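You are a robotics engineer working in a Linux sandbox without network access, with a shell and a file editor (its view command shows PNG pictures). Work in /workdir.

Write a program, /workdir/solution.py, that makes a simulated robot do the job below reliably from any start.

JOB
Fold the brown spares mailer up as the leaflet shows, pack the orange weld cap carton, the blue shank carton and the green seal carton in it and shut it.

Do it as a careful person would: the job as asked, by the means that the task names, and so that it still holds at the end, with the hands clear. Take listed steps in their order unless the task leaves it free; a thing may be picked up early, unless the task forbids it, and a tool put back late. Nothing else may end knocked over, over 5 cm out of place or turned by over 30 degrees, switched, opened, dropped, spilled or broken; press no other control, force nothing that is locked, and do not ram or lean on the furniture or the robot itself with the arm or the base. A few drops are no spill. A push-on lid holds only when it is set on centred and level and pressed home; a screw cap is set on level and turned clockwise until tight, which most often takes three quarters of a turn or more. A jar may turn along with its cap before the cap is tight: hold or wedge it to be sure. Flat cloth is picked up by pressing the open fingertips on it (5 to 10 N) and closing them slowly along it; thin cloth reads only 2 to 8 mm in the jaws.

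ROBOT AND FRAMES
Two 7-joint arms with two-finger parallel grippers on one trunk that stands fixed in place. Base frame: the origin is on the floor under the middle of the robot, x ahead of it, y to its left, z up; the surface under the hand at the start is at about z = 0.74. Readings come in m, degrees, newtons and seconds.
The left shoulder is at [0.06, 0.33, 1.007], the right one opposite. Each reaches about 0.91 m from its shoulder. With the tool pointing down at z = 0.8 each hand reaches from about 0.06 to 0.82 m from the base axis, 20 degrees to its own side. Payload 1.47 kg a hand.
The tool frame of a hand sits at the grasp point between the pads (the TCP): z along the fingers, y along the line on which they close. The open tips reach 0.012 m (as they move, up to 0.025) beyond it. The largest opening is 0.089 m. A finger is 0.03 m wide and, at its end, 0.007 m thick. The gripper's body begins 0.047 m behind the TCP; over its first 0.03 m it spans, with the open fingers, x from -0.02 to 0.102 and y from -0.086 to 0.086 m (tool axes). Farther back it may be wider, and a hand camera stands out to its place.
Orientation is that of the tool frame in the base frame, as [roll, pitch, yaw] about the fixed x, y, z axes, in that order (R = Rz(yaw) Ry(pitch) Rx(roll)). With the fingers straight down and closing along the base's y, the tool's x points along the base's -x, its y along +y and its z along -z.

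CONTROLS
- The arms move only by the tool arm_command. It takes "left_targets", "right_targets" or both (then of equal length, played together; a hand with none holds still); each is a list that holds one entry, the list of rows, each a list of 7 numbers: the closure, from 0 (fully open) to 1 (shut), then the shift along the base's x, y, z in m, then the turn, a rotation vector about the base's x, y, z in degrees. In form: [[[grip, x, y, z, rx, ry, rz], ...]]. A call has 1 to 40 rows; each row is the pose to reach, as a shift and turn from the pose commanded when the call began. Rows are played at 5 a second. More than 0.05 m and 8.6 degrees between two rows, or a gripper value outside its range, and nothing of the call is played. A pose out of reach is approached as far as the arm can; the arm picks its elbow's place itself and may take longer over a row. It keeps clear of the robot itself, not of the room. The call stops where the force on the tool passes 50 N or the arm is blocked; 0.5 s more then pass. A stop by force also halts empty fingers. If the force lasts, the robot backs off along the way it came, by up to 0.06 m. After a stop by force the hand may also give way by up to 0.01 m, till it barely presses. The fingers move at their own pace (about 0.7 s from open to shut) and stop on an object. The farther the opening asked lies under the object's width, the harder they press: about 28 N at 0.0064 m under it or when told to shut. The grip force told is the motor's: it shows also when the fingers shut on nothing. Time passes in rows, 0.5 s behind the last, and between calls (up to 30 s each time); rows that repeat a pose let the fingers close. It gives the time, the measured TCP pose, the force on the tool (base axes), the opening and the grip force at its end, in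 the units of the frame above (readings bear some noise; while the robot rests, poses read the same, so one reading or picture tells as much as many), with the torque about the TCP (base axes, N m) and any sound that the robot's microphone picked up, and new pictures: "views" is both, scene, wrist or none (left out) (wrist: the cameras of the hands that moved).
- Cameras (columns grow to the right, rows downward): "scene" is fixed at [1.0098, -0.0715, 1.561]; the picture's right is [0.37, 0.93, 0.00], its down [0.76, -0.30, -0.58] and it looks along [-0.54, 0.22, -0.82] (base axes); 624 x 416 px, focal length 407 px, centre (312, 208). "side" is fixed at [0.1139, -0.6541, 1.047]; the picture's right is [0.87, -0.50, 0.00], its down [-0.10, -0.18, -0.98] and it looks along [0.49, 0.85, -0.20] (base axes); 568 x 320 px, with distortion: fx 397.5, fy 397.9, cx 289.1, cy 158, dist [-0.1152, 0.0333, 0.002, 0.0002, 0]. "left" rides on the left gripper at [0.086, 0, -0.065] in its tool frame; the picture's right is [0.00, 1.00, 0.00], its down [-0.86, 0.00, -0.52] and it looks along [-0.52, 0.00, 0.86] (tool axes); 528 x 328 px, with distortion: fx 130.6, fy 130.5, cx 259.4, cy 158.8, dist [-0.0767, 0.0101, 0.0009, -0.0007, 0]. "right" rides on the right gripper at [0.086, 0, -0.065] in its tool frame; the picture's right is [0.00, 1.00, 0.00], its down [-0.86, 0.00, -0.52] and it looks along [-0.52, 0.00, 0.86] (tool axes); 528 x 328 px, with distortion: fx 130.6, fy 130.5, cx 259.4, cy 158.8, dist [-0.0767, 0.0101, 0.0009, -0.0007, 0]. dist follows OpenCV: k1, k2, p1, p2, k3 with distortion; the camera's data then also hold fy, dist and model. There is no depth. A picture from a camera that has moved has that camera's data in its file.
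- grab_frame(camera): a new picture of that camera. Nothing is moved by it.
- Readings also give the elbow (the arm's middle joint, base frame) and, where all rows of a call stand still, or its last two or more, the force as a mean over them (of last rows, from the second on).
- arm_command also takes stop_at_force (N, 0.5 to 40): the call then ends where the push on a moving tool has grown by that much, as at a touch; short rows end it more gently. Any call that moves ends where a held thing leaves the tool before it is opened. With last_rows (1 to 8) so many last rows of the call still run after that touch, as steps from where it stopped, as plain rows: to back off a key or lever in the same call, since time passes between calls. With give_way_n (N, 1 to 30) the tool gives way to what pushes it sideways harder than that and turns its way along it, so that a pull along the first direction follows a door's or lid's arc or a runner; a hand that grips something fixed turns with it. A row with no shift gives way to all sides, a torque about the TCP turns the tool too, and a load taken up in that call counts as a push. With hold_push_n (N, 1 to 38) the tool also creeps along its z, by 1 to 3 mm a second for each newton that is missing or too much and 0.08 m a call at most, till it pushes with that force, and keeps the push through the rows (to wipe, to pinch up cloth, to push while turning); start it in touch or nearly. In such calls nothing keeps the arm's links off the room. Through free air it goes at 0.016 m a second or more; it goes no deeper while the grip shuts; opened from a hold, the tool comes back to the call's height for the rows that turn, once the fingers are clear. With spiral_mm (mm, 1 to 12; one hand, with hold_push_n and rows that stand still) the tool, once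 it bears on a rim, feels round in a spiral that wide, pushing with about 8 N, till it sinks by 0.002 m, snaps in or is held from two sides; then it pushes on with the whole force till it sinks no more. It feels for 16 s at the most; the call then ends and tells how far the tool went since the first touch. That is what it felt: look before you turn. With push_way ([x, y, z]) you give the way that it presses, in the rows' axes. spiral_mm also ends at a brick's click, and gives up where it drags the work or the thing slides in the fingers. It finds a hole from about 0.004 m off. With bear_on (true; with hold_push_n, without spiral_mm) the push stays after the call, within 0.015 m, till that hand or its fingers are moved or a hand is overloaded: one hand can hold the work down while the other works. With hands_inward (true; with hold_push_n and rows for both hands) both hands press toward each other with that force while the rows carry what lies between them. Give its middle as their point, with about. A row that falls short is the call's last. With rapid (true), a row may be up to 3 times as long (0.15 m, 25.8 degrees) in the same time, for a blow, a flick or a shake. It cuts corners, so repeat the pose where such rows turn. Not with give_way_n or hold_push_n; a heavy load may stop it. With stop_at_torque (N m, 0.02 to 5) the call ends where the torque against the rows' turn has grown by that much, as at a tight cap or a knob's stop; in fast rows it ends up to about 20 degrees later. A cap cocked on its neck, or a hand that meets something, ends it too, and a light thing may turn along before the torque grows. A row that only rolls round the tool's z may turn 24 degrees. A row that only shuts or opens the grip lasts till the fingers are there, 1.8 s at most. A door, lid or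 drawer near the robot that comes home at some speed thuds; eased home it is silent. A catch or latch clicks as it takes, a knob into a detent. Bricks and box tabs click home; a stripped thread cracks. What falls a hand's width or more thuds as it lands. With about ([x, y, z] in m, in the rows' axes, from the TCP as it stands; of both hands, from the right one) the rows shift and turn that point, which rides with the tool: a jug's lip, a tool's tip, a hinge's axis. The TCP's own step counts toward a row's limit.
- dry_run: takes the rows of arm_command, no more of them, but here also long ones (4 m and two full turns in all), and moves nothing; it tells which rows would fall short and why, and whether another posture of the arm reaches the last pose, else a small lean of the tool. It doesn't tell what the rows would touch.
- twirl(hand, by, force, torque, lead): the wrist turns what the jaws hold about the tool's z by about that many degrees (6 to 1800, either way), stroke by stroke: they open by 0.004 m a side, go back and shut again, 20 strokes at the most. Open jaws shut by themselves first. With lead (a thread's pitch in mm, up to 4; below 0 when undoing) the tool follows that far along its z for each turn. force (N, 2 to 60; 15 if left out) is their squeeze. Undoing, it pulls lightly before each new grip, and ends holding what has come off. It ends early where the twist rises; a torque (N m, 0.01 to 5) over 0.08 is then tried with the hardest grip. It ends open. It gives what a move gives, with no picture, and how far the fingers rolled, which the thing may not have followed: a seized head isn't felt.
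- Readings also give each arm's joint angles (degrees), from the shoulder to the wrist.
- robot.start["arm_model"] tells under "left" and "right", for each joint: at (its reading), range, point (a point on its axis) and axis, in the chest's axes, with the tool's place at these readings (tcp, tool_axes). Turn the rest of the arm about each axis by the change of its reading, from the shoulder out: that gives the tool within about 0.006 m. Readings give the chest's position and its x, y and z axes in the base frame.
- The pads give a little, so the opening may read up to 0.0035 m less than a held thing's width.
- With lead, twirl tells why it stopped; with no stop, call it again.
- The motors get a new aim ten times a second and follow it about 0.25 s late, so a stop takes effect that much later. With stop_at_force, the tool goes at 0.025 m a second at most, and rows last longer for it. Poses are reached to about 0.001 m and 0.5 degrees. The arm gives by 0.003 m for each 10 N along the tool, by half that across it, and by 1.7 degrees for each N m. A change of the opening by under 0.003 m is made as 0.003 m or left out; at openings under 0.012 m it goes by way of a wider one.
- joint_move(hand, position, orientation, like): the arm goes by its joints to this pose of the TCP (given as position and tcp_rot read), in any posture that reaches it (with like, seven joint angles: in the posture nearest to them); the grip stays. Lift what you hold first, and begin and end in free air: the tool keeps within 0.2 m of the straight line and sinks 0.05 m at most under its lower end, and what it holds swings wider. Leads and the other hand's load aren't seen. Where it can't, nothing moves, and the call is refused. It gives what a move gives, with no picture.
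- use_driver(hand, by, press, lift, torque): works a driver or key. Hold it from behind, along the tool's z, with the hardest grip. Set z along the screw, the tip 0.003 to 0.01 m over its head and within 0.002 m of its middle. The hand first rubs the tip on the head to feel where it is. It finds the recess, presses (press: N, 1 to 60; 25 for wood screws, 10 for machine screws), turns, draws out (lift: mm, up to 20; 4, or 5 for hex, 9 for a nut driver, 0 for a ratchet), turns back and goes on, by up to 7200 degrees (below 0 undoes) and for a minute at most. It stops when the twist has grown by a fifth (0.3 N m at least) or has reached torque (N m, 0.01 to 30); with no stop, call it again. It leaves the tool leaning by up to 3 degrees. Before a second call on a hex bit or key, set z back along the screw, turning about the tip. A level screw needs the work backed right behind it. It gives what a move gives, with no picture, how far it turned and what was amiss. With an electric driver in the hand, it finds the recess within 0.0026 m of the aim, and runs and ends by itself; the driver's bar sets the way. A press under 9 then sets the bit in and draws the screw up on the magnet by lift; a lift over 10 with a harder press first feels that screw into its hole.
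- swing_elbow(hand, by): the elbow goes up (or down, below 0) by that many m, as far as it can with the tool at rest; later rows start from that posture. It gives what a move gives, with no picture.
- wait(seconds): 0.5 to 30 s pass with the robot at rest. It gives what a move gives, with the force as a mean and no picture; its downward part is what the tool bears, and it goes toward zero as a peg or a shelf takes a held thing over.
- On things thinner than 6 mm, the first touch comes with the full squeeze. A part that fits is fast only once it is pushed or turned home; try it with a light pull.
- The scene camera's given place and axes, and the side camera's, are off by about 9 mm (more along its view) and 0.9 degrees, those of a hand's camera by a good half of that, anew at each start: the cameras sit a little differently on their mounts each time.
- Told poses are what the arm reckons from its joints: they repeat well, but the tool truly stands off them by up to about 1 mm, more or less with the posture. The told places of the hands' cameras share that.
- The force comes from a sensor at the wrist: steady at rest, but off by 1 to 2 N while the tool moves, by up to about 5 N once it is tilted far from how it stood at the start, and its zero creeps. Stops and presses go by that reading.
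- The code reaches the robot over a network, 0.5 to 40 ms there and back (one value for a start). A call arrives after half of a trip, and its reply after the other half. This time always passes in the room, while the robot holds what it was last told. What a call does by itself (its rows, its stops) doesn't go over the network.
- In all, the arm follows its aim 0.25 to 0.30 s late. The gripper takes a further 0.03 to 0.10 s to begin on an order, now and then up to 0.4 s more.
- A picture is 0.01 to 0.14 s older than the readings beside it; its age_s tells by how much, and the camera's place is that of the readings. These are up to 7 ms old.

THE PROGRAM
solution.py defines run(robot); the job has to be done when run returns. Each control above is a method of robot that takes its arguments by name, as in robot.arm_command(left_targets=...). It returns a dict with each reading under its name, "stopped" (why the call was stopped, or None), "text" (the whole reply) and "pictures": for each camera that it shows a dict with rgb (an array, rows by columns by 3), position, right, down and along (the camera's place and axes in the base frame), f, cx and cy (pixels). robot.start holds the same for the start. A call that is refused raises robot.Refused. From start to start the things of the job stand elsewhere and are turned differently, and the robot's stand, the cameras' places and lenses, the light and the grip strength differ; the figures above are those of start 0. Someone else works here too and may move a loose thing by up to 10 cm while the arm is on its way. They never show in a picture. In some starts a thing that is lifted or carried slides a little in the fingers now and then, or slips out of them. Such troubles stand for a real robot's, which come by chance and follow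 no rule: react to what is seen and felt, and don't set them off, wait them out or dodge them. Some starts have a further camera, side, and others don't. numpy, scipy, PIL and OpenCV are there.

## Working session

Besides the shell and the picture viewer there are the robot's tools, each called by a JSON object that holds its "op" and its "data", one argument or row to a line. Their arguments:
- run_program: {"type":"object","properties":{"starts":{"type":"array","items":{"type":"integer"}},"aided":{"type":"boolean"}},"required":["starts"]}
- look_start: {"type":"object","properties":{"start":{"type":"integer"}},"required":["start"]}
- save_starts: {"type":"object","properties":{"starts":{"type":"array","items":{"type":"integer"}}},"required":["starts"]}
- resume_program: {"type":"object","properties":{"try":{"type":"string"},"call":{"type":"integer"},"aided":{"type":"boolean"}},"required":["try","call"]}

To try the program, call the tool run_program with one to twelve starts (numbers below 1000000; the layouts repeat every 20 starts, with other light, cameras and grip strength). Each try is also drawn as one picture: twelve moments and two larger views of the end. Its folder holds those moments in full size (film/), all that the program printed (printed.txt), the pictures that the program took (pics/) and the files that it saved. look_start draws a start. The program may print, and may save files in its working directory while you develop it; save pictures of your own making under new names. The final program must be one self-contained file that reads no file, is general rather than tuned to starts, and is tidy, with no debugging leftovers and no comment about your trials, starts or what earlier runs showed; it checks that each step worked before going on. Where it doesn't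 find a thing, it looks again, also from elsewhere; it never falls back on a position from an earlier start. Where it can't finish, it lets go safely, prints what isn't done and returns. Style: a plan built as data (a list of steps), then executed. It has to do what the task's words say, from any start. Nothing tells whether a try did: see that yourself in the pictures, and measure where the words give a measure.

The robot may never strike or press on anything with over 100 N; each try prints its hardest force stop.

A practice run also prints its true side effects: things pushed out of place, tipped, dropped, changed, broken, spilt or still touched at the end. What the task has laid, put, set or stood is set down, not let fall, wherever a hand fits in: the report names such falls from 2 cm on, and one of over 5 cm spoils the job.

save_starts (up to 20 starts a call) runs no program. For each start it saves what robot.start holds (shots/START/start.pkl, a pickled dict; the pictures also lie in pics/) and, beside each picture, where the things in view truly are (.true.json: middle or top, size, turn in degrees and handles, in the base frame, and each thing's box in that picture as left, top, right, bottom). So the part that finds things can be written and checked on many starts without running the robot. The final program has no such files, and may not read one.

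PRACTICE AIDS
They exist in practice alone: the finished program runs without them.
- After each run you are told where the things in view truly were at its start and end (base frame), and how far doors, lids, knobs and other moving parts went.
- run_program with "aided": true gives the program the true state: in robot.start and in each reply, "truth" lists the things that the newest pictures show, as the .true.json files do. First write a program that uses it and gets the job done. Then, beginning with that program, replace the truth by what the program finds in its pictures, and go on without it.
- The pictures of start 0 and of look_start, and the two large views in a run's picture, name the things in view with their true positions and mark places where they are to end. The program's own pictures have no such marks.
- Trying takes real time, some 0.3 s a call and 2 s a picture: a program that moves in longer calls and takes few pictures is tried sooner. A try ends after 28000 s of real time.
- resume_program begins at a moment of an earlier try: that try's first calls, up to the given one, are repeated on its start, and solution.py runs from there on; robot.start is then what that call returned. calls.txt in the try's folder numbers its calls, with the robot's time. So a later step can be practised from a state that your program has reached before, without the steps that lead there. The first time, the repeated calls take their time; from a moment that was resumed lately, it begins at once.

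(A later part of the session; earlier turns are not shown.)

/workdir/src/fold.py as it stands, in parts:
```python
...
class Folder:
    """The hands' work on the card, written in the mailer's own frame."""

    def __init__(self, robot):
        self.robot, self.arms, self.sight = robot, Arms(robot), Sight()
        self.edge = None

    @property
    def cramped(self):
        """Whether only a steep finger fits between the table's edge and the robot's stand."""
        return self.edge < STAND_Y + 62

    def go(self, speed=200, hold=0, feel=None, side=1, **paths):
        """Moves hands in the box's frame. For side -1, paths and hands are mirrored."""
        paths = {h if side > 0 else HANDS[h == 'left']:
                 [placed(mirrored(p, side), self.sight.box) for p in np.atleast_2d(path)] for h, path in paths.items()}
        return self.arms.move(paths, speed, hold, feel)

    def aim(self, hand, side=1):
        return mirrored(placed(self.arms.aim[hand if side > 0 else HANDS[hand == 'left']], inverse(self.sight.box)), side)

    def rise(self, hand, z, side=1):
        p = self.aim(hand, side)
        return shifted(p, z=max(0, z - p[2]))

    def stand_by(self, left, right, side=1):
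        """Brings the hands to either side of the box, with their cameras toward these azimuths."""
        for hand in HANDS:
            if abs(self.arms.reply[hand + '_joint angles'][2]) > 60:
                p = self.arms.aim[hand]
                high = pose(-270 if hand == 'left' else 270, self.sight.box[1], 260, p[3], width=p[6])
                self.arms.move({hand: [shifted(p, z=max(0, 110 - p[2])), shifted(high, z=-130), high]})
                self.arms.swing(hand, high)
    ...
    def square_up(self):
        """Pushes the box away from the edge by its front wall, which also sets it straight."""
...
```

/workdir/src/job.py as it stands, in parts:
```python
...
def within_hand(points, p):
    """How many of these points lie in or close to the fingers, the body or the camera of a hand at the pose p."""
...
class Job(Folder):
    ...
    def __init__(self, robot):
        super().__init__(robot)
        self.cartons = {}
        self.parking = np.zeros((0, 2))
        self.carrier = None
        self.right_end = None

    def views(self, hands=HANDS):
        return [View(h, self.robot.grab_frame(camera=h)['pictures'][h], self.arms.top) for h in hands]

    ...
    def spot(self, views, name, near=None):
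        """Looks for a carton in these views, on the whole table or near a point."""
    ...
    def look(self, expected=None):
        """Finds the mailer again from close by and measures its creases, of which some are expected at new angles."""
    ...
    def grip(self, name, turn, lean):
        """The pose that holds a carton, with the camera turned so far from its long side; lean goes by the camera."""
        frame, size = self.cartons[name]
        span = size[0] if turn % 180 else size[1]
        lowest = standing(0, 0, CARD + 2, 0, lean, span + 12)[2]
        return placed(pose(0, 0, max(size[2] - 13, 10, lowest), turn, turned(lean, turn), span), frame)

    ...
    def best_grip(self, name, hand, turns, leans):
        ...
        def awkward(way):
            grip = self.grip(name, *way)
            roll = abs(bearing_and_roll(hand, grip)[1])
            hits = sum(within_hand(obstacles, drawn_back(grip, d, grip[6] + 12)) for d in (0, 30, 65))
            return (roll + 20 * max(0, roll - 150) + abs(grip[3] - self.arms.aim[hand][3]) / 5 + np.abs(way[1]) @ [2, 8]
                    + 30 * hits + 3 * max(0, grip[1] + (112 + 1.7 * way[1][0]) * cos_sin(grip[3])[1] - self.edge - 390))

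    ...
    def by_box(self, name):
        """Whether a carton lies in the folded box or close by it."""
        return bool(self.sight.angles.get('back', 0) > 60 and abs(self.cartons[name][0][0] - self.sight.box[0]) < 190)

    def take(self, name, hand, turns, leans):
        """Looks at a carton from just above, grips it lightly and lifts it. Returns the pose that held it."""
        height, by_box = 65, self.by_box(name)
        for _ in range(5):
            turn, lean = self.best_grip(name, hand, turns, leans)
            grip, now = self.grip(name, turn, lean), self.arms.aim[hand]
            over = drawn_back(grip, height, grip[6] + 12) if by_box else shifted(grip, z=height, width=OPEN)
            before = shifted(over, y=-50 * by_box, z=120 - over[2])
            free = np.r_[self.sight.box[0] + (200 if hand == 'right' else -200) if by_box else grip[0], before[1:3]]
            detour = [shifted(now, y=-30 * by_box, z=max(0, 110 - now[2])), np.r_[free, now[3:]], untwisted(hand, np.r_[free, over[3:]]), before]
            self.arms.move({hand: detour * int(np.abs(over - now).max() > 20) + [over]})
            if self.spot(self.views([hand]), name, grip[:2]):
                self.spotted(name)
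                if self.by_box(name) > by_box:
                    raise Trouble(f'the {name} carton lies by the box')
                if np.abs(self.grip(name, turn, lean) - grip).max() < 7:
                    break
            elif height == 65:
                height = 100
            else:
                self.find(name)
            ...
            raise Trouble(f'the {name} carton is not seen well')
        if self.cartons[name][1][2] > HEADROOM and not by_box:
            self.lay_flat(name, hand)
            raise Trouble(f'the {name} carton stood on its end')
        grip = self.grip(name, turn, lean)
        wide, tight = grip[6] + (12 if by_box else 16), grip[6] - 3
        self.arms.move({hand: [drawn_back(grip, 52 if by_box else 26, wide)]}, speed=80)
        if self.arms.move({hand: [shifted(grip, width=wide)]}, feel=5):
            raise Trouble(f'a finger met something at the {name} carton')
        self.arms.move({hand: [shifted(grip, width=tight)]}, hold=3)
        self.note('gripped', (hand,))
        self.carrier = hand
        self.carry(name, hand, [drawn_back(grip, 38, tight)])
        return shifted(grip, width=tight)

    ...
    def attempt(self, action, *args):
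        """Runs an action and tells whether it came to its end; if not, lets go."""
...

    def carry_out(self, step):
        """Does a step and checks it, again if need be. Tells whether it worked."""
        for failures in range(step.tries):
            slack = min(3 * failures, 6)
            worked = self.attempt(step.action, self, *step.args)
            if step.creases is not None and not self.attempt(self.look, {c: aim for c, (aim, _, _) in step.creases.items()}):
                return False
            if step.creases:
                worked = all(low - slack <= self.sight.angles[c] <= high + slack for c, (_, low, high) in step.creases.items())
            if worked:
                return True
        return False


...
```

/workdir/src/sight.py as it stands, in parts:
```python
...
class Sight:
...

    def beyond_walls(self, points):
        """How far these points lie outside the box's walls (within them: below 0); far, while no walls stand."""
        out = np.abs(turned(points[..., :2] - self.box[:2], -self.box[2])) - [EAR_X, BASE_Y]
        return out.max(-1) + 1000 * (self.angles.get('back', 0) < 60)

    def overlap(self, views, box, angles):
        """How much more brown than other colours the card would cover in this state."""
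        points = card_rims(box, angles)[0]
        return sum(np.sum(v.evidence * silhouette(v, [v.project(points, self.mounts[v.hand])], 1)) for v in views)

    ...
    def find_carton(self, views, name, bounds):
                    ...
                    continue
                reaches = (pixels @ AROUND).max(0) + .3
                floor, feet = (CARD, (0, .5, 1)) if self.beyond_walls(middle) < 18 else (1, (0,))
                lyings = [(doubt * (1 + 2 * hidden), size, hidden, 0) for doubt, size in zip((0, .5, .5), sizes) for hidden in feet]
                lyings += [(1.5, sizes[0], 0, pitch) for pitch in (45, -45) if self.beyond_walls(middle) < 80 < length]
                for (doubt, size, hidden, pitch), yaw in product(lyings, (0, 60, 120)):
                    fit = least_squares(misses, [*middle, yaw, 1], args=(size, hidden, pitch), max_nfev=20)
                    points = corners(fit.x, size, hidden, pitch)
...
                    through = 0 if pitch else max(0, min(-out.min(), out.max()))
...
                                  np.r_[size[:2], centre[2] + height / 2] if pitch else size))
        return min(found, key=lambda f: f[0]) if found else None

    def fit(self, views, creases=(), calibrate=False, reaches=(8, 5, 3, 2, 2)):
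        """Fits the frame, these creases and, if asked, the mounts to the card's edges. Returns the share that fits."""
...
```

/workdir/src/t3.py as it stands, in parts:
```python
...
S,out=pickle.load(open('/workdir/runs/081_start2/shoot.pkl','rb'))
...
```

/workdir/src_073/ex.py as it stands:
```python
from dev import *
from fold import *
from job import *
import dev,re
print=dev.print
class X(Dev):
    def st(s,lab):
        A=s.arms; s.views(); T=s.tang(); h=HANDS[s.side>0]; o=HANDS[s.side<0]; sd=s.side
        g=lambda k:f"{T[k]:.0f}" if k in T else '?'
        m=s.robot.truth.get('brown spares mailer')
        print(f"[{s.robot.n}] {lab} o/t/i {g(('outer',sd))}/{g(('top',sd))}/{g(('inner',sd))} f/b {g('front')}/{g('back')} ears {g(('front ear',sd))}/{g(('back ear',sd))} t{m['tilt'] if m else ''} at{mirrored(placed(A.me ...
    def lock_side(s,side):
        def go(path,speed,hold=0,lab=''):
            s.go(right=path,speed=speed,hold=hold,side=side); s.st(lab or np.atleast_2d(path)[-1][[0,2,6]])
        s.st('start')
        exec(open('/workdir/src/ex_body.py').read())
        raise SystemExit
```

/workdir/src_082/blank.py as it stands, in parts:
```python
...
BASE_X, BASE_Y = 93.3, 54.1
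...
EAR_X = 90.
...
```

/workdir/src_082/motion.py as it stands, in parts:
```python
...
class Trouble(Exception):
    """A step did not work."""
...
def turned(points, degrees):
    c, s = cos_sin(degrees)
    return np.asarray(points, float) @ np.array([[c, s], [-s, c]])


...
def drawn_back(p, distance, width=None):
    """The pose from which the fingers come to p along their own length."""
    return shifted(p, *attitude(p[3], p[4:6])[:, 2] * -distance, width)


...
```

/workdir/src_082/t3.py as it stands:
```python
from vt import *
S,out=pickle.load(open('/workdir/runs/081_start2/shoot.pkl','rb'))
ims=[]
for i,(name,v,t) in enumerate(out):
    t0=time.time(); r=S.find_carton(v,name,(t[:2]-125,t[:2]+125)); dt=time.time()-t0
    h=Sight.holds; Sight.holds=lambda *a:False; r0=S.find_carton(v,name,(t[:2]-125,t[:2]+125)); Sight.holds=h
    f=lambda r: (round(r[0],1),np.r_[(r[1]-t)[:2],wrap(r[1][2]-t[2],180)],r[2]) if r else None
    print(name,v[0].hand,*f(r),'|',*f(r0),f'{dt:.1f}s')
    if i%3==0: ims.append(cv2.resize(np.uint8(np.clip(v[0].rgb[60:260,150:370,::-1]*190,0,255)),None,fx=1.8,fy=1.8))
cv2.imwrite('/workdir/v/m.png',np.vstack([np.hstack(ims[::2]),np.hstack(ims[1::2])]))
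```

```bash
cd /workdir
python3 - <<'E'
def sub(f,a,b,n=1):
    s=open(f).read(); assert s.count(a)==n,(f,a,s.count(a)); open(f,'w').write(s.replace(a,b))
J='src/job.py'
sub(J,"        self.carrier = None\n        self.right_end","        self.blocked = []\n        self.carrier = None\n        self.right_end")
sub(J,'''            hits = sum(within_hand(obstacles, drawn_back(grip, d, grip[6] + 12)) for d in (0, 30, 65))
''','''            hits = sum(within_hand(obstacles, drawn_back(grip, d, grip[6] + 12)) for d in (0, 30, 65))
            hits += 10 * sum(np.all(np.abs(grip - p) < [15, 15, 15, 30, 6, 6, 5]) for p in self.blocked)
''')
sub(J,'''            raise Trouble(f'a finger met something at the {name} carton')
''','''            self.blocked.append(grip)
            raise Trouble(f'a finger met something at the {name} carton')
''')
sub(J,"        height, by_box = 65, self.by_box(name)\n","        height, by_box, views = 65, self.by_box(name), []\n")
sub(J,'''            if self.spot(self.views([hand]), name, grip[:2]):
''','''            views = views * by_box + self.views([hand])
            if self.spot(views, name, grip[:2]):
''')
E
sed -i 's/    pause=2/    pause=2; blocked=[]/' src/ex.py; sed -n '/def take/,/def lay_flat/p' src/job.py;  ./Y "resume=('088_start9',11),stop=13,drops=dict(green=[108],orange=[70])"
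```

```text
    def take(self, name, hand, turns, leans):
        """Looks at a carton from just above, grips it lightly and lifts it. Returns the pose that held it."""
        height, by_box, views = 65, self.by_box(name), []
        for _ in range(5):
            turn, lean = self.best_grip(name, hand, turns, leans)
            grip, now = self.grip(name, turn, lean), self.arms.aim[hand]
            over = drawn_back(grip, height, grip[6] + 12) if by_box else shifted(grip, z=height, width=OPEN)
            before = shifted(over, y=-50 * by_box, z=120 - over[2])
            free = np.r_[self.sight.box[0] + (200 if hand == 'right' else -200) if by_box else grip[0], before[1:3]]
            detour = [shifted(now, y=-30 * by_box, z=max(0, 110 - now[2])), np.r_[free, now[3:]], untwisted(hand, np.r_[free, over[3:]]), before]
            self.arms.move({hand: detour * int(np.abs(over - now).max() > 20) + [over]})
            views = views * by_box + self.views([hand])
            if self.spot(views, name, grip[:2]):
                self.spotted(name)
                if self.by_box(name) > by_box:
                    raise Trouble(f'the {name} carton lies by the box')
                if np.abs(self.grip(name, turn, lean) - grip).max() < 7:
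                    break
            elif height == 65:
                height = 100
            else:
                self.find(name)
                raise Trouble(f'the {name} carton is not where it was')
        else:
            raise Trouble(f'the {name} carton is not seen well')
        if self.cartons[name][1][2] > HEADROOM and not by_box:
            self.lay_flat(name, hand)
            raise Trouble(f'the {name} carton stood on its end')
        grip = self.grip(name, turn, lean)
        wide, tight = grip[6] + (12 if by_box else 16), grip[6] - 3
        self.arms.move({hand: [drawn_back(grip, 52 if by_box else 26, wide)]}, speed=80)
        if self.arms.move({hand: [shifted(grip, width=wide)]}, feel=5):
            self.blocked.append(grip)
            raise Trouble(f'a finger met something at the {name} carton')
        self.arms.move({hand: [shifted(grip, width=tight)]}, hold=3)
        self.note('gripped', (hand,))
        self.carrier = hand
        self.carry(name, hand, [drawn_back(grip, 38, tight)])
        return shifted(grip, width=tight)

    def lay_flat(self, name, hand):
```

{"op": "resume_program", "data": {
  "try": "088_start9",
  "call": 314,
  "aided": true
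}}

```text
start 9: the program ran to its end; ended at 1030 s after 210 calls; force stops 0; side effects: none; picture: runs/091_start9/film.png
truly, at the start (base frame, m): brown spares mailer middle [0.557, 0.003, 0.741], turned -15.0 degrees; orange weld cap carton middle [0.562, 0.381, 0.753], turned -81.0 degrees; brown spares mailer inside top [0.558, 0.007, 0.743], turned -15.0 degrees; blue shank carton middle [0.595, -0.164, 0.753], turned -13.0 degrees; green seal carton middle [0.675, 0.331, 0.75], turned 110.0 degrees; brown spares mailer left front ear middle [0.427, -0.043, 0.741], turned to -0.0 degrees (shut 90.0, open 0.0); brown spares mailer left wall top middle [0.414, 0.042, 0.741], turned to 0.0 degrees (shut 90.0, open 0.0); brown spares mailer left outer wall middle [0.442, 0.034, 0.741], turned to -0.0 degrees (shut 90.0, open 0.0); brown spares mailer left inner wall middle [0.387, 0.049, 0.741], turned to 0.0 degrees (shut 90.0, open 0.0); brown spares mailer front wall middle [0.536, -0.073, 0.741], turned to 0.0 degrees (shut 90.0, open 0.0); brown spares mailer left lid wing middle [0.501, 0.183, 0.741], turned to 0.0 degrees (shut 90.0, open 0.0); brown spares mailer left back ear middle [0.468, 0.108, 0.741], turned to 0.0 degrees (shut 90.0, open 0.0); brown spares mailer back wall middle [0.577, 0.08, 0.741], turned to -0.0 degrees (shut 90.0, open 0.0); brown spares mailer right front ear middle [0.646, -0.102, 0.741], turned to -0.0 degrees (shut 90.0, open 0.0); brown spares mailer tuck flap middle [0.617, 0.227, 0.741], turned to -0.0 degrees (shut 90.0, open 0.0); brown spares mailer lid middle [0.598, 0.155, 0.741], turned to -0.0 degrees (shut 90.0, open 0.0)
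truly, at the end (base frame, m): brown spares mailer middle [0.434, -0.013, 0.741], turned -91.0 degrees; orange weld cap carton middle [0.459, 0.02, 0.756], turned 89.0 degrees; brown spares mailer inside top [0.438, -0.013, 0.743], turned -91.0 degrees; blue shank carton middle [0.417, -0.005, 0.756], turned 92.0 degrees; green seal carton middle [0.46, -0.051, 0.753], turned -92.0 degrees; brown spares mailer right lid wing middle [0.488, -0.115, 0.846], turned to 0.0 degrees (shut 90.0, open 0.0); brown spares mailer left lid wing middle [0.492, 0.086, 0.846], turned to 0.2 degrees (shut 90.0, open 0.0); brown spares mailer right wall top middle [0.432, -0.103, 0.792], turned to 92.6 degrees (shut 90.0, open 0.0); brown spares mailer left wall top middle [0.436, 0.077, 0.793], turned to 88.9 degrees (shut 90.0, open 0.0); brown spares mailer right outer wall middle [0.432, -0.107, 0.767], turned to 89.4 degrees (shut 90.0, open 0.0); brown spares mailer left outer wall middle [0.437, 0.08, 0.767], turned to 89.4 degrees (shut 90.0, open 0.0); brown spares mailer right inner wall middle [0.432, -0.1, 0.767], turned to 86.6 degrees (shut 90.0, open 0.0); brown spares mailer left inner wall middle [0.436, 0.073, 0.768], turned to 90.3 degrees (shut 90.0, open 0.0); brown spares mailer lid middle [0.49, -0.014, 0.845], turned to -0.9 degrees (shut 90.0, open 0.0); brown spares mailer tuck flap middle [0.492, -0.015, 0.919], turned to 0.3 degrees (shut 90.0, open 0.0); brown spares mailer front wall middle [0.38, -0.012, 0.767], turned to 89.4 degrees (shut 90.0, open 0.0)
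truly, parts that move: brown spares mailer left front ear turns from 90 (shut) to 0 (open) degrees: -0 at the start, -0 to 89.9 on the way, 89.5 at the end; brown spares mailer left wall top turns from 90 (shut) to 0 (open) degrees: 0 at the start, 0 to 89.2 on the way, 88.9 at the end; brown spares mailer left outer wall turns from 90 (shut) to 0 (open) degrees: -0 at the start, -0 to 90.4 on the way, 89.4 at the end; brown spares mailer left inner wall turns from 90 (shut) to 0 (open) degrees: 0 at the start, 0 to 90.4 on the way, 90.3 at the end; brown spares mailer front wall turns from 90 (shut) to 0 (open) degrees: 0 at the start, 0 to 89.4 on the way, 89.4 at the end; brown spares mailer left lid wing turns from 90 (shut) to 0 (open) degrees: 0 at the start, 0 to 0.2 on the way, 0.2 at the end; brown spares mailer left back ear turns from 90 (shut) to 0 (open) degrees: 0 at the start, 0 to 0 on the way, 0 at the end; brown spares mailer back wall turns from 90 (shut) to 0 (open) degrees: -0 at the start, -0 to 89.5 on the way, 89.5 at the end
```

```bash
cd /workdir && ./L
```

```text
#### 091_start9

==11 pack @314  drop green 108 (array([-113., 24., 24., 1.]), 90)  T: the green carton slipped out of the hand [343] q=0.69 [0 430 1] lq3=55 [348] green [-113 458 84] [48 20 38] err[1.4 5.4 82.] [351] green [-113 458 84] [48 20 38] err[1.4 5.4 82.]  T: a finger met something at the green carton [359] q=0.69 [6 431 0] [364] green [-115 454 87] [38 20 48] err[0.3 1.2 53.] [367] green [-114 460 86] [48 20 38] err[1.1 7.1 52.3] [370] green [-114 460 86] [48 20 38] err[1.1 7.1 52.3]  T: a finger met something at the green carton [380] q=0.68 [10 432 -1] err[-0.2 -1.6 -0.2] [385] green [-115 460 88] [48 20 38] err[-0.1 6.8 53.9]  T: a finger met something at the green carton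 [393] q=0.77 [13 434 -2] [398] green [-115 453 87] [38 20 48] err[-0. 0.1 52.8] [401] green [-114 454 86] [38 20 48] err[0.5 1.3 51.5] [411] green [-225 404 86] [38 20 48] err[-8.8 0.6 89.5] [414] green [-217 403 85] [38 20 48] err[-1. -0. 89.] [416] green [-218 403 86] [38 20 48] err[-1.6 0. -89.6]  T: the green carton stood on its end [425] q=0.84 [14 434 -2] [441] green [52 461 -8] err[0.7 1.5 -5.6] [446] q=0.82 [13 433 -2]
==12 pack @446  drop orange 70 (array([-54., 27., 31., 49.]), 90)  T: the orange carton slipped out of the hand [470] q=0.81 [13 434 -2] [475] orange [-39 459 87] [38 26 56] err[1.5 -2.8 39.6] [478] orange [-39 459 87] [38 26 56] err[1.5 -2.8 39.6] [488] orange [-221 404 102] [38 26 56] err[13. 1.7 87.4] [491] orange [-233 402 106] [38 26 56] err[0.5 0.2 -89.5] [493] orange [-233 402 107] [38 26 56] err[0.7 -0.1 -88.1]  T: the orange carton stood on its end [503] q=0.80 [13 433 -1] [519] orange [-19 462 0] err[1.2 3.4 0.6] [524] q=0.84 [13 433 -1]
== stop 13 @524
```

```bash
cd /workdir && sed -i 's/tries=8/tries=10/' src/job.py && ./Y "resume=('082_start9',10),stop=12,drops=dict(blue=[112,52],green=[80])"
```

```text
(no output)
```

{"op": "resume_program", "data": {
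  "try": "082_start9",
  "call": 232,
  "aided": true
}}

```text
start 9: the program ran to its end; ended at 810 s after 173 calls; force stops 0; side effects: green seal carton was let fall 4 cm into its place; picture: runs/092_start9/film.png
truly, at the start (base frame, m): brown spares mailer middle [0.557, 0.003, 0.741], turned -15.0 degrees; orange weld cap carton middle [0.562, 0.381, 0.753], turned -81.0 degrees; brown spares mailer inside top [0.558, 0.007, 0.743], turned -15.0 degrees; blue shank carton middle [0.595, -0.164, 0.753], turned -13.0 degrees; green seal carton middle [0.675, 0.331, 0.75], turned 110.0 degrees; brown spares mailer left front ear middle [0.427, -0.043, 0.741], turned to -0.0 degrees (shut 90.0, open 0.0); brown spares mailer left wall top middle [0.414, 0.042, 0.741], turned to 0.0 degrees (shut 90.0, open 0.0); brown spares mailer left outer wall middle [0.442, 0.034, 0.741], turned to -0.0 degrees (shut 90.0, open 0.0); brown spares mailer left inner wall middle [0.387, 0.049, 0.741], turned to 0.0 degrees (shut 90.0, open 0.0); brown spares mailer front wall middle [0.536, -0.073, 0.741], turned to 0.0 degrees (shut 90.0, open 0.0); brown spares mailer left lid wing middle [0.501, 0.183, 0.741], turned to 0.0 degrees (shut 90.0, open 0.0); brown spares mailer left back ear middle [0.468, 0.108, 0.741], turned to 0.0 degrees (shut 90.0, open 0.0); brown spares mailer back wall middle [0.577, 0.08, 0.741], turned to -0.0 degrees (shut 90.0, open 0.0); brown spares mailer right front ear middle [0.646, -0.102, 0.741], turned to -0.0 degrees (shut 90.0, open 0.0); brown spares mailer tuck flap middle [0.617, 0.227, 0.741], turned to -0.0 degrees (shut 90.0, open 0.0); brown spares mailer lid middle [0.598, 0.155, 0.741], turned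 to -0.0 degrees (shut 90.0, open 0.0)
truly, at the end (base frame, m): brown spares mailer middle [0.462, -0.014, 0.741], turned -118.0 degrees; orange weld cap carton middle [0.562, 0.381, 0.753], turned -81.0 degrees; brown spares mailer inside top [0.466, -0.016, 0.743], turned -118.0 degrees; blue shank carton middle [0.452, -0.006, 0.756], turned -117.0 degrees; green seal carton middle [0.521, 0.037, 0.767], turned -73.0 degrees; brown spares mailer right lid wing middle [0.464, -0.129, 0.846], turned to 0.0 degrees (shut 90.0, open 0.0); brown spares mailer left lid wing middle [0.56, 0.047, 0.846], turned to -0.4 degrees (shut 90.0, open 0.0); brown spares mailer right wall top middle [0.419, -0.093, 0.792], turned to 92.5 degrees (shut 90.0, open 0.0); brown spares mailer left wall top middle [0.505, 0.065, 0.793], turned to 89.0 degrees (shut 90.0, open 0.0); brown spares mailer right outer wall middle [0.418, -0.096, 0.767], turned to 89.4 degrees (shut 90.0, open 0.0); brown spares mailer left outer wall middle [0.507, 0.068, 0.767], turned to 89.4 degrees (shut 90.0, open 0.0); brown spares mailer right inner wall middle [0.421, -0.09, 0.767], turned to 86.7 degrees (shut 90.0, open 0.0); brown spares mailer left inner wall middle [0.503, 0.062, 0.768], turned to 90.2 degrees (shut 90.0, open 0.0); brown spares mailer left front ear middle [0.478, 0.08, 0.766], turned to 89.5 degrees (shut 90.0, open 0.0); brown spares mailer tuck flap middle [0.514, -0.042, 0.919], turned to 0.7 degrees (shut 90.0, open 0.0); brown spares mailer lid middle [0.512, -0.041, 0.845], turned to -1.2 degrees (shut 90.0, open 0.0)
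truly, parts that move: brown spares mailer left front ear turns from 90 (shut) to 0 (open) degrees: -0 at the start, -0 to 89.5 on the way, 89.5 at the end; brown spares mailer left wall top turns from 90 (shut) to 0 (open) degrees: 0 at the start, 0 to 89.2 on the way, 89 at the end; brown spares mailer left outer wall turns from 90 (shut) to 0 (open) degrees: -0 at the start, -0 to 89.4 on the way, 89.4 at the end; brown spares mailer left inner wall turns from 90 (shut) to 0 (open) degrees: 0 at the start, 0 to 90.2 on the way, 90.2 at the end; brown spares mailer front wall turns from 90 (shut) to 0 (open) degrees: 0 at the start, 0 to 89.4 on the way, 89.4 at the end; brown spares mailer left lid wing turns from 90 (shut) to 0 (open) degrees: 0 at the start, -6.7 to 3 on the way, -0.4 at the end; brown spares mailer left back ear turns from 90 (shut) to 0 (open) degrees: 0 at the start, 0 to 0 on the way, 0 at the end; brown spares mailer back wall turns from 90 (shut) to 0 (open) degrees: -0 at the start, -0 to 89.3 on the way, 89.2 at the end
```

```bash
cd /workdir && ./L
```

```text
#### 092_start9

==10 pack @232  drop blue 112 (array([119., -14., 46., 0.]), 44)  T: the blue carton slipped out of the hand [257] q=0.75 [-24 437 -1] [261] blue [94 420 179] [105. 28. 61.4] [271] blue [185 407 179] [105. 28. 61.4] err[13.3 -2.9 -5.1]  drop blue 52 (array([48., -13., 43., -179.]), 34)  T: the blue carton slipped out of the hand [297] q=0.83 [-26 436 -2] [301] blue [21 423 180] [105. 28. 57.] [311] blue [184 406 180] [105. 28. 57.] err[-15.4 -1.2 5.] [334] q=0.86 [-25 435 -2]
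==11 pack @334  drop green 80 (array([-72., 29., 27., 56.]), 90)  T: the green carton slipped out of the hand [363] q=0.83 [-25 435 -2] lq3=48 [368] green [-78 511 174] err[18.4 44. -58.2] [371] green [-78 511 174] err[-28.6 15. 86.8]  T: a finger met something at the green carton [379] q=0.74 [10 462 -27] lq3=-101 [385] q=0.93 [10 462 -28] [390] green [-38 529 241] [38 20 48] err[2.5 9.4 43.] [393] green [-46 515 244] [38 20 48] err[-5. -4.5 45.5] [396] green [-47 512 241] [38 20 48] err[-5.8 -7.5 43.1]  T: a finger met something at the green carton
 ! 403 left hand out of reach, approached as far as the arm can: row 15 (row 15: joint 7 at its end (1 is at the shoulder); short by 0.0 m and 8.0 degrees)  T: a pose is out of reach FAILED pack the green carton
```

```bash
cd /workdir && python3 - <<'E'
def sub(f,a,b,n=1):
    s=open(f).read(); assert s.count(a)==n,(f,a,s.count(a)); open(f,'w').write(s.replace(a,b))
S='src/sight.py'; J='src/job.py'
s=open(S).read(); i=s.index('    def beyond_walls('); j=s.index('    def overlap(')
s=s[:i]+'''    @property
    def standing(self):
        return self.angles.get('back', 0) > 60

    def in_box_frame(self, points):
        return turned(points[..., :2] - self.box[:2], -self.box[2])

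    def beyond_walls(self, points):
        """How far these points lie outside the box's walls (within them: below 0); far, while no walls stand."""
        return (np.abs(self.in_box_frame(points)) - [EAR_X, BASE_Y]).max(-1) + 1000 * (not self.standing)

    def through_walls(self, corners):
        """How far a thing with these corners would reach through a wall of the box, or stand hidden behind it."""
        out, (x, y) = self.beyond_walls(corners), self.in_box_frame(corners).T
        behind = self.standing and y.min() > 0 and np.abs(x).min() < EAR_X
        return max(0, out.max() if behind else min(-out.min(), out.max()))

'''+s[j:]
open(S,'w').write(s)
sub(S,'''                    centre, out = points.mean(0), self.beyond_walls(points)
                    through = 0 if pitch else max(0, min(-out.min(), out.max()))
                    found.append((np.sqrt(np.mean(fit.fun ** 2) + .3) * scale + doubt + through / 1.5, np.r_[centre[:2], fit.x[2]],
                                  np.r_[size[:2], centre[2] + height / 2] if pitch else size))
''','''                    x, y, z = points.mean(0)
                    doubt += np.sqrt(np.mean(fit.fun ** 2) + .3) * scale + self.through_walls(points) / 1.5 * (not pitch)
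                    found.append((doubt, np.array([x, y, fit.x[2]]), np.r_[size[:2], z + height / 2] if pitch else size))
''')
sub(S,"    def standing(self):","    def folded(self):")
sub(S,"self.standing","self.folded",2)
sub(J,"bool(self.sight.angles.get('back', 0) > 60 and abs(","bool(self.sight.folded and abs(")
sub(J,'''            if step.creases is not None and not self.attempt(self.look, {c: aim for c, (aim, _, _) in step.creases.items()}):
                return False
''','''            if step.creases is not None and not any(self.attempt(self.review, step) for _ in range(3)):
                return False
''')
sub(J,'''    def carry_out(self, step):''','''    def review(self, step):
        """Measures what a step has left behind, and sets the box straight if it has been turned."""
        self.look({crease: aim for crease, (aim, _, _) in step.creases.items()})
        if self.sight.folded and abs(self.sight.box[2]) > 12:
            self.square_up()
            self.look()

    def carry_out(self, step):''')
E
cd src && python3 t3.py | cut -c1-400 | tail -15 | cut -c1-60; cd ..; ./Y "resume=('092_start9',11),stop=12,drops=dict(green=[80])"
```

```text
b 0.9 [ 2.6  2.4 -1.4] [105  28  26] | b 1.0 [ 4.5  3.  -1.4
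289 2.2 [ 2.8 -0.2 -2.4] [105.   28.   61.6] [3576, 63]
293 2.4 [ 1.8 -0.1 -2.6] [105.  28.  62.] [1232, 1197, 1755,
305 None [1579, 118, 218, 1803]
307 3.4 [ 1.2  1.8 -3.8] [105.   28.   62.2] [777, 205, 648,
325 None [1434, 53, 1467, 26, 55, 95, 16, 36]
327 None [1339, 1474, 678, 25, 32, 138]
345 4.1 [1.1 6.3 4.7] [105.  28.  55.] [980, 1341, 740, 160,
347 3.1 [-0.   5.5  3.5] [105.   28.   55.5] [782, 4218, 127
381 4.2 [ 1.6 -4.2  4.6] [38 20 48] [7525, 1656, 433, 1707, 
393 4.9 [-3.2 -4.9 -5.5] [38 20 48] [1625, 458, 69, 754, 70,
396 4.6 [-3.9 -5.2 -7.2] [38 20 48] [1286, 792, 716, 837, 43
410 4.4 [  1.7  -5.1 -27.4] [38 20 48] [114, 137, 673, 57, 3
425 4.3 [  0.4  -6.2 -30.5] [38 20 48] [641, 67, 43, 103, 68
428 4.1 [ -2.3  -3.2 -37. ] [38 20 48] [1426, 764, 667, 730,
```

{"op": "resume_program", "data": {
  "try": "092_start9",
  "call": 334,
  "aided": true
}}

```text
start 9: the program ran to its end; ended at 1026 s after 166 calls; force stops 0; side effects: green seal carton was let fall 4 cm into its place; picture: runs/093_start9/film.png
truly, at the start (base frame, m): brown spares mailer middle [0.557, 0.003, 0.741], turned -15.0 degrees; orange weld cap carton middle [0.562, 0.381, 0.753], turned -81.0 degrees; brown spares mailer inside top [0.558, 0.007, 0.743], turned -15.0 degrees; blue shank carton middle [0.595, -0.164, 0.753], turned -13.0 degrees; green seal carton middle [0.675, 0.331, 0.75], turned 110.0 degrees; brown spares mailer left front ear middle [0.427, -0.043, 0.741], turned to -0.0 degrees (shut 90.0, open 0.0); brown spares mailer left wall top middle [0.414, 0.042, 0.741], turned to 0.0 degrees (shut 90.0, open 0.0); brown spares mailer left outer wall middle [0.442, 0.034, 0.741], turned to -0.0 degrees (shut 90.0, open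 0.0); brown spares mailer left inner wall middle [0.387, 0.049, 0.741], turned to 0.0 degrees (shut 90.0, open 0.0); brown spares mailer front wall middle [0.536, -0.073, 0.741], turned to 0.0 degrees (shut 90.0, open 0.0); brown spares mailer left lid wing middle [0.501, 0.183, 0.741], turned to 0.0 degrees (shut 90.0, open 0.0); brown spares mailer left back ear middle [0.468, 0.108, 0.741], turned to 0.0 degrees (shut 90.0, open 0.0); brown spares mailer back wall middle [0.577, 0.08, 0.741], turned to -0.0 degrees (shut 90.0, open 0.0); brown spares mailer right front ear middle [0.646, -0.102, 0.741], turned to -0.0 degrees (shut 90.0, open 0.0); brown spares mailer tuck flap middle [0.617, 0.227, 0.741], turned to -0.0 degrees (shut 90.0, open 0.0); brown spares mailer lid middle [0.598, 0.155, 0.741], turned to -0.0 degrees (shut 90.0, open 0.0)
truly, at the end (base frame, m): brown spares mailer middle [0.449, 0.007, 0.741], turned -98.0 degrees; orange weld cap carton middle [0.562, 0.381, 0.753], turned -81.0 degrees; brown spares mailer inside top [0.453, 0.006, 0.743], turned -98.0 degrees; blue shank carton middle [0.435, 0.009, 0.756], turned -98.0 degrees; green seal carton middle [0.484, 0.075, 0.767], turned -38.0 degrees; brown spares mailer left lid wing middle [0.519, 0.098, 0.846], turned to 0.2 degrees (shut 90.0, open 0.0); brown spares mailer right lid wing middle [0.489, -0.101, 0.846], turned to 0.0 degrees (shut 90.0, open 0.0); brown spares mailer left wall top middle [0.462, 0.096, 0.793], turned to 88.5 degrees (shut 90.0, open 0.0); brown spares mailer right wall top middle [0.435, -0.082, 0.792], turned to 92.6 degrees (shut 90.0, open 0.0); brown spares mailer left outer wall middle [0.462, 0.099, 0.767], turned to 89.4 degrees (shut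 90.0, open 0.0); brown spares mailer left inner wall middle [0.461, 0.092, 0.768], turned to 90.7 degrees (shut 90.0, open 0.0); brown spares mailer right outer wall middle [0.435, -0.086, 0.767], turned to 89.4 degrees (shut 90.0, open 0.0); brown spares mailer right inner wall middle [0.436, -0.079, 0.767], turned to 86.6 degrees (shut 90.0, open 0.0); brown spares mailer tuck flap middle [0.506, -0.002, 0.919], turned to 0.7 degrees (shut 90.0, open 0.0); brown spares mailer lid middle [0.504, -0.001, 0.845], turned to -0.9 degrees (shut 90.0, open 0.0); brown spares mailer front wall middle [0.395, 0.015, 0.767], turned to 89.4 degrees (shut 90.0, open 0.0)
truly, parts that move: brown spares mailer left front ear turns from 90 (shut) to 0 (open) degrees: -0 at the start, -0 to 89.5 on the way, 89.4 at the end; brown spares mailer left wall top turns from 90 (shut) to 0 (open) degrees: 0 at the start, 0 to 89.2 on the way, 88.5 at the end; brown spares mailer left outer wall turns from 90 (shut) to 0 (open) degrees: -0 at the start, -0 to 89.4 on the way, 89.4 at the end; brown spares mailer left inner wall turns from 90 (shut) to 0 (open) degrees: 0 at the start, 0 to 90.7 on the way, 90.7 at the end; brown spares mailer front wall turns from 90 (shut) to 0 (open) degrees: 0 at the start, 0 to 89.4 on the way, 89.4 at the end; brown spares mailer left lid wing turns from 90 (shut) to 0 (open) degrees: 0 at the start, 0 to 0.2 on the way, 0.2 at the end; brown spares mailer left back ear turns from 90 (shut) to 0 (open) degrees: 0 at the start, 0 to 0 on the way, 0 at the end; brown spares mailer back wall turns from 90 (shut) to 0 (open) degrees: -0 at the start, -0 to 89.4 on the way, 89.4 at the end
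```

```bash
cd /workdir && ./L
```

```text
#### 093_start9

==11 pack @334  drop green 80 (array([-72., 25., 27., 2.]), 90)  T: the green carton slipped out of the hand [363] q=0.84 [-26 435 -2] lq3=48 [368] green [-97 459 87] [38 20 48] err[-1.3 -3.9 32.3]  T: a finger met something at the green carton [376] q=0.80 [-19 438 -4] [381] green [-91 465 87] [38 20 48] err[-1. -2.6 28.5]  T: a finger met something at the green carton [389] q=0.84 [-19 439 -4] [394] green [-89 473 88] [38 20 48] err[0.5 3.1 31.7] [397] green [-89 468 87] [38 20 48] err[-0.5 -1.7 30.9]  T: a finger met something at the green carton [407] q=0.86 [-18 440 -5] [412] green [-87 473 87] [38 20 48] err[-0.1 0.6 32.]  T: a finger met something at the green carton [420] q=0.87 [-16 442 -6] [427] green [-87 473 83] [38 20 48] err[-1.7 -1.6 29.4]  T: a finger met something at the green carton [437] q=0.82 [-12 444 -7] [442] green [-81 475 82] [38 20 48] err[-0.3 -2.2 29.3]  T: a finger met something at the green carton [450] q=0.83 [-11 444 -7] [457] green [-80 477 84] [38 20 48] err[-0.5 -1.1 30.7]  T: a finger met something at the green carton [467] q=0.84 [-7 445 -8] [472] green [-76 478 82] [38 20 48] err[-0.9 -1.8 29.8]  T: a finger met something at the green carton [480] q=0.82 [-6 447 -8] lq3=-50 [485] green [-73 480 81] [38 20 48] err[0.8 -2.3 29.3]  T: a finger met something at the green carton
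 ! 492 left hand out of reach, approached as far as the arm can: row 12 (row 12: joint 7 at its end (1 is at the shoulder); short by 0.002 m and 8.0 degrees)  T: a pose is out of reach
 ! 495 left hand out of reach, approached as far as the arm can: row 4 (row 4: joint 7 at its end (1 is at the shoulder); short by 0.0 m and 8.0 degrees)  T: a pose is out of reach
 ! 498 left hand out of reach, approached as far as the arm can: row 4 (row 4: joint 7 at its end (1 is at the shoulder); short by 0.001 m and 8.0 degrees)  T: a pose is out of reach FAILED pack the green carton
```

```bash
cd /workdir && ls && cat B && wc -l src/*
```

```text
B
D
L
X
Y
Z
geo.py
mont.py
pics
rect.py
runs
shots
solution.py
src
src_049
src_053
src_073
src_082
start0
top.py
v
#!/usr/bin/env python3
"""builds solution.py from src/"""
import re,sys
parts=[open(f'/workdir/src/{n}.py').read() for n in ('motion','blank','sight','fold','job')]
body=[]
for p in parts:
    L=[l for l in p.split('\n') if not re.match(r'(from|import) \S+',l) and not re.match(r'\s*self\.(note|looked|spotted)\(',l) and 'self.miss, self.matches' not in l]
    body.append('\n'.join(L).strip('\n'))
head=open('/workdir/src/head.txt').read()
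src=head+'\n\n\n'.join(body)+'\n'
compile(src,'solution.py','exec')
open(sys.argv[1] if len(sys.argv)>1 else '/workdir/solution.py','w').write(src)
print(src.count('\n'),'lines, longest',max(map(len,src.split('\n'))))
      0 src/__pycache__
     49 src/blank.py
     66 src/clear.py
     27 src/cstat.py
     21 src/ctest.py
     81 src/dev.py
     50 src/ex.py
      7 src/ex_body.py
     83 src/fake.py
    349 src/fold.py
     15 src/head.txt
    474 src/job.py
    145 src/lab.py
      0 src/log.txt
    184 src/motion.py
      0 src/old
      8 src/ov.py
    275 src/sight.py
     11 src/t1.py
     36 src/t2.py
     22 src/t3.py
      9 src/t4.py
     29 src/vt.py
   1941 totalwc: src/__pycache__: Is a directory
wc: src/old: Is a directory
```

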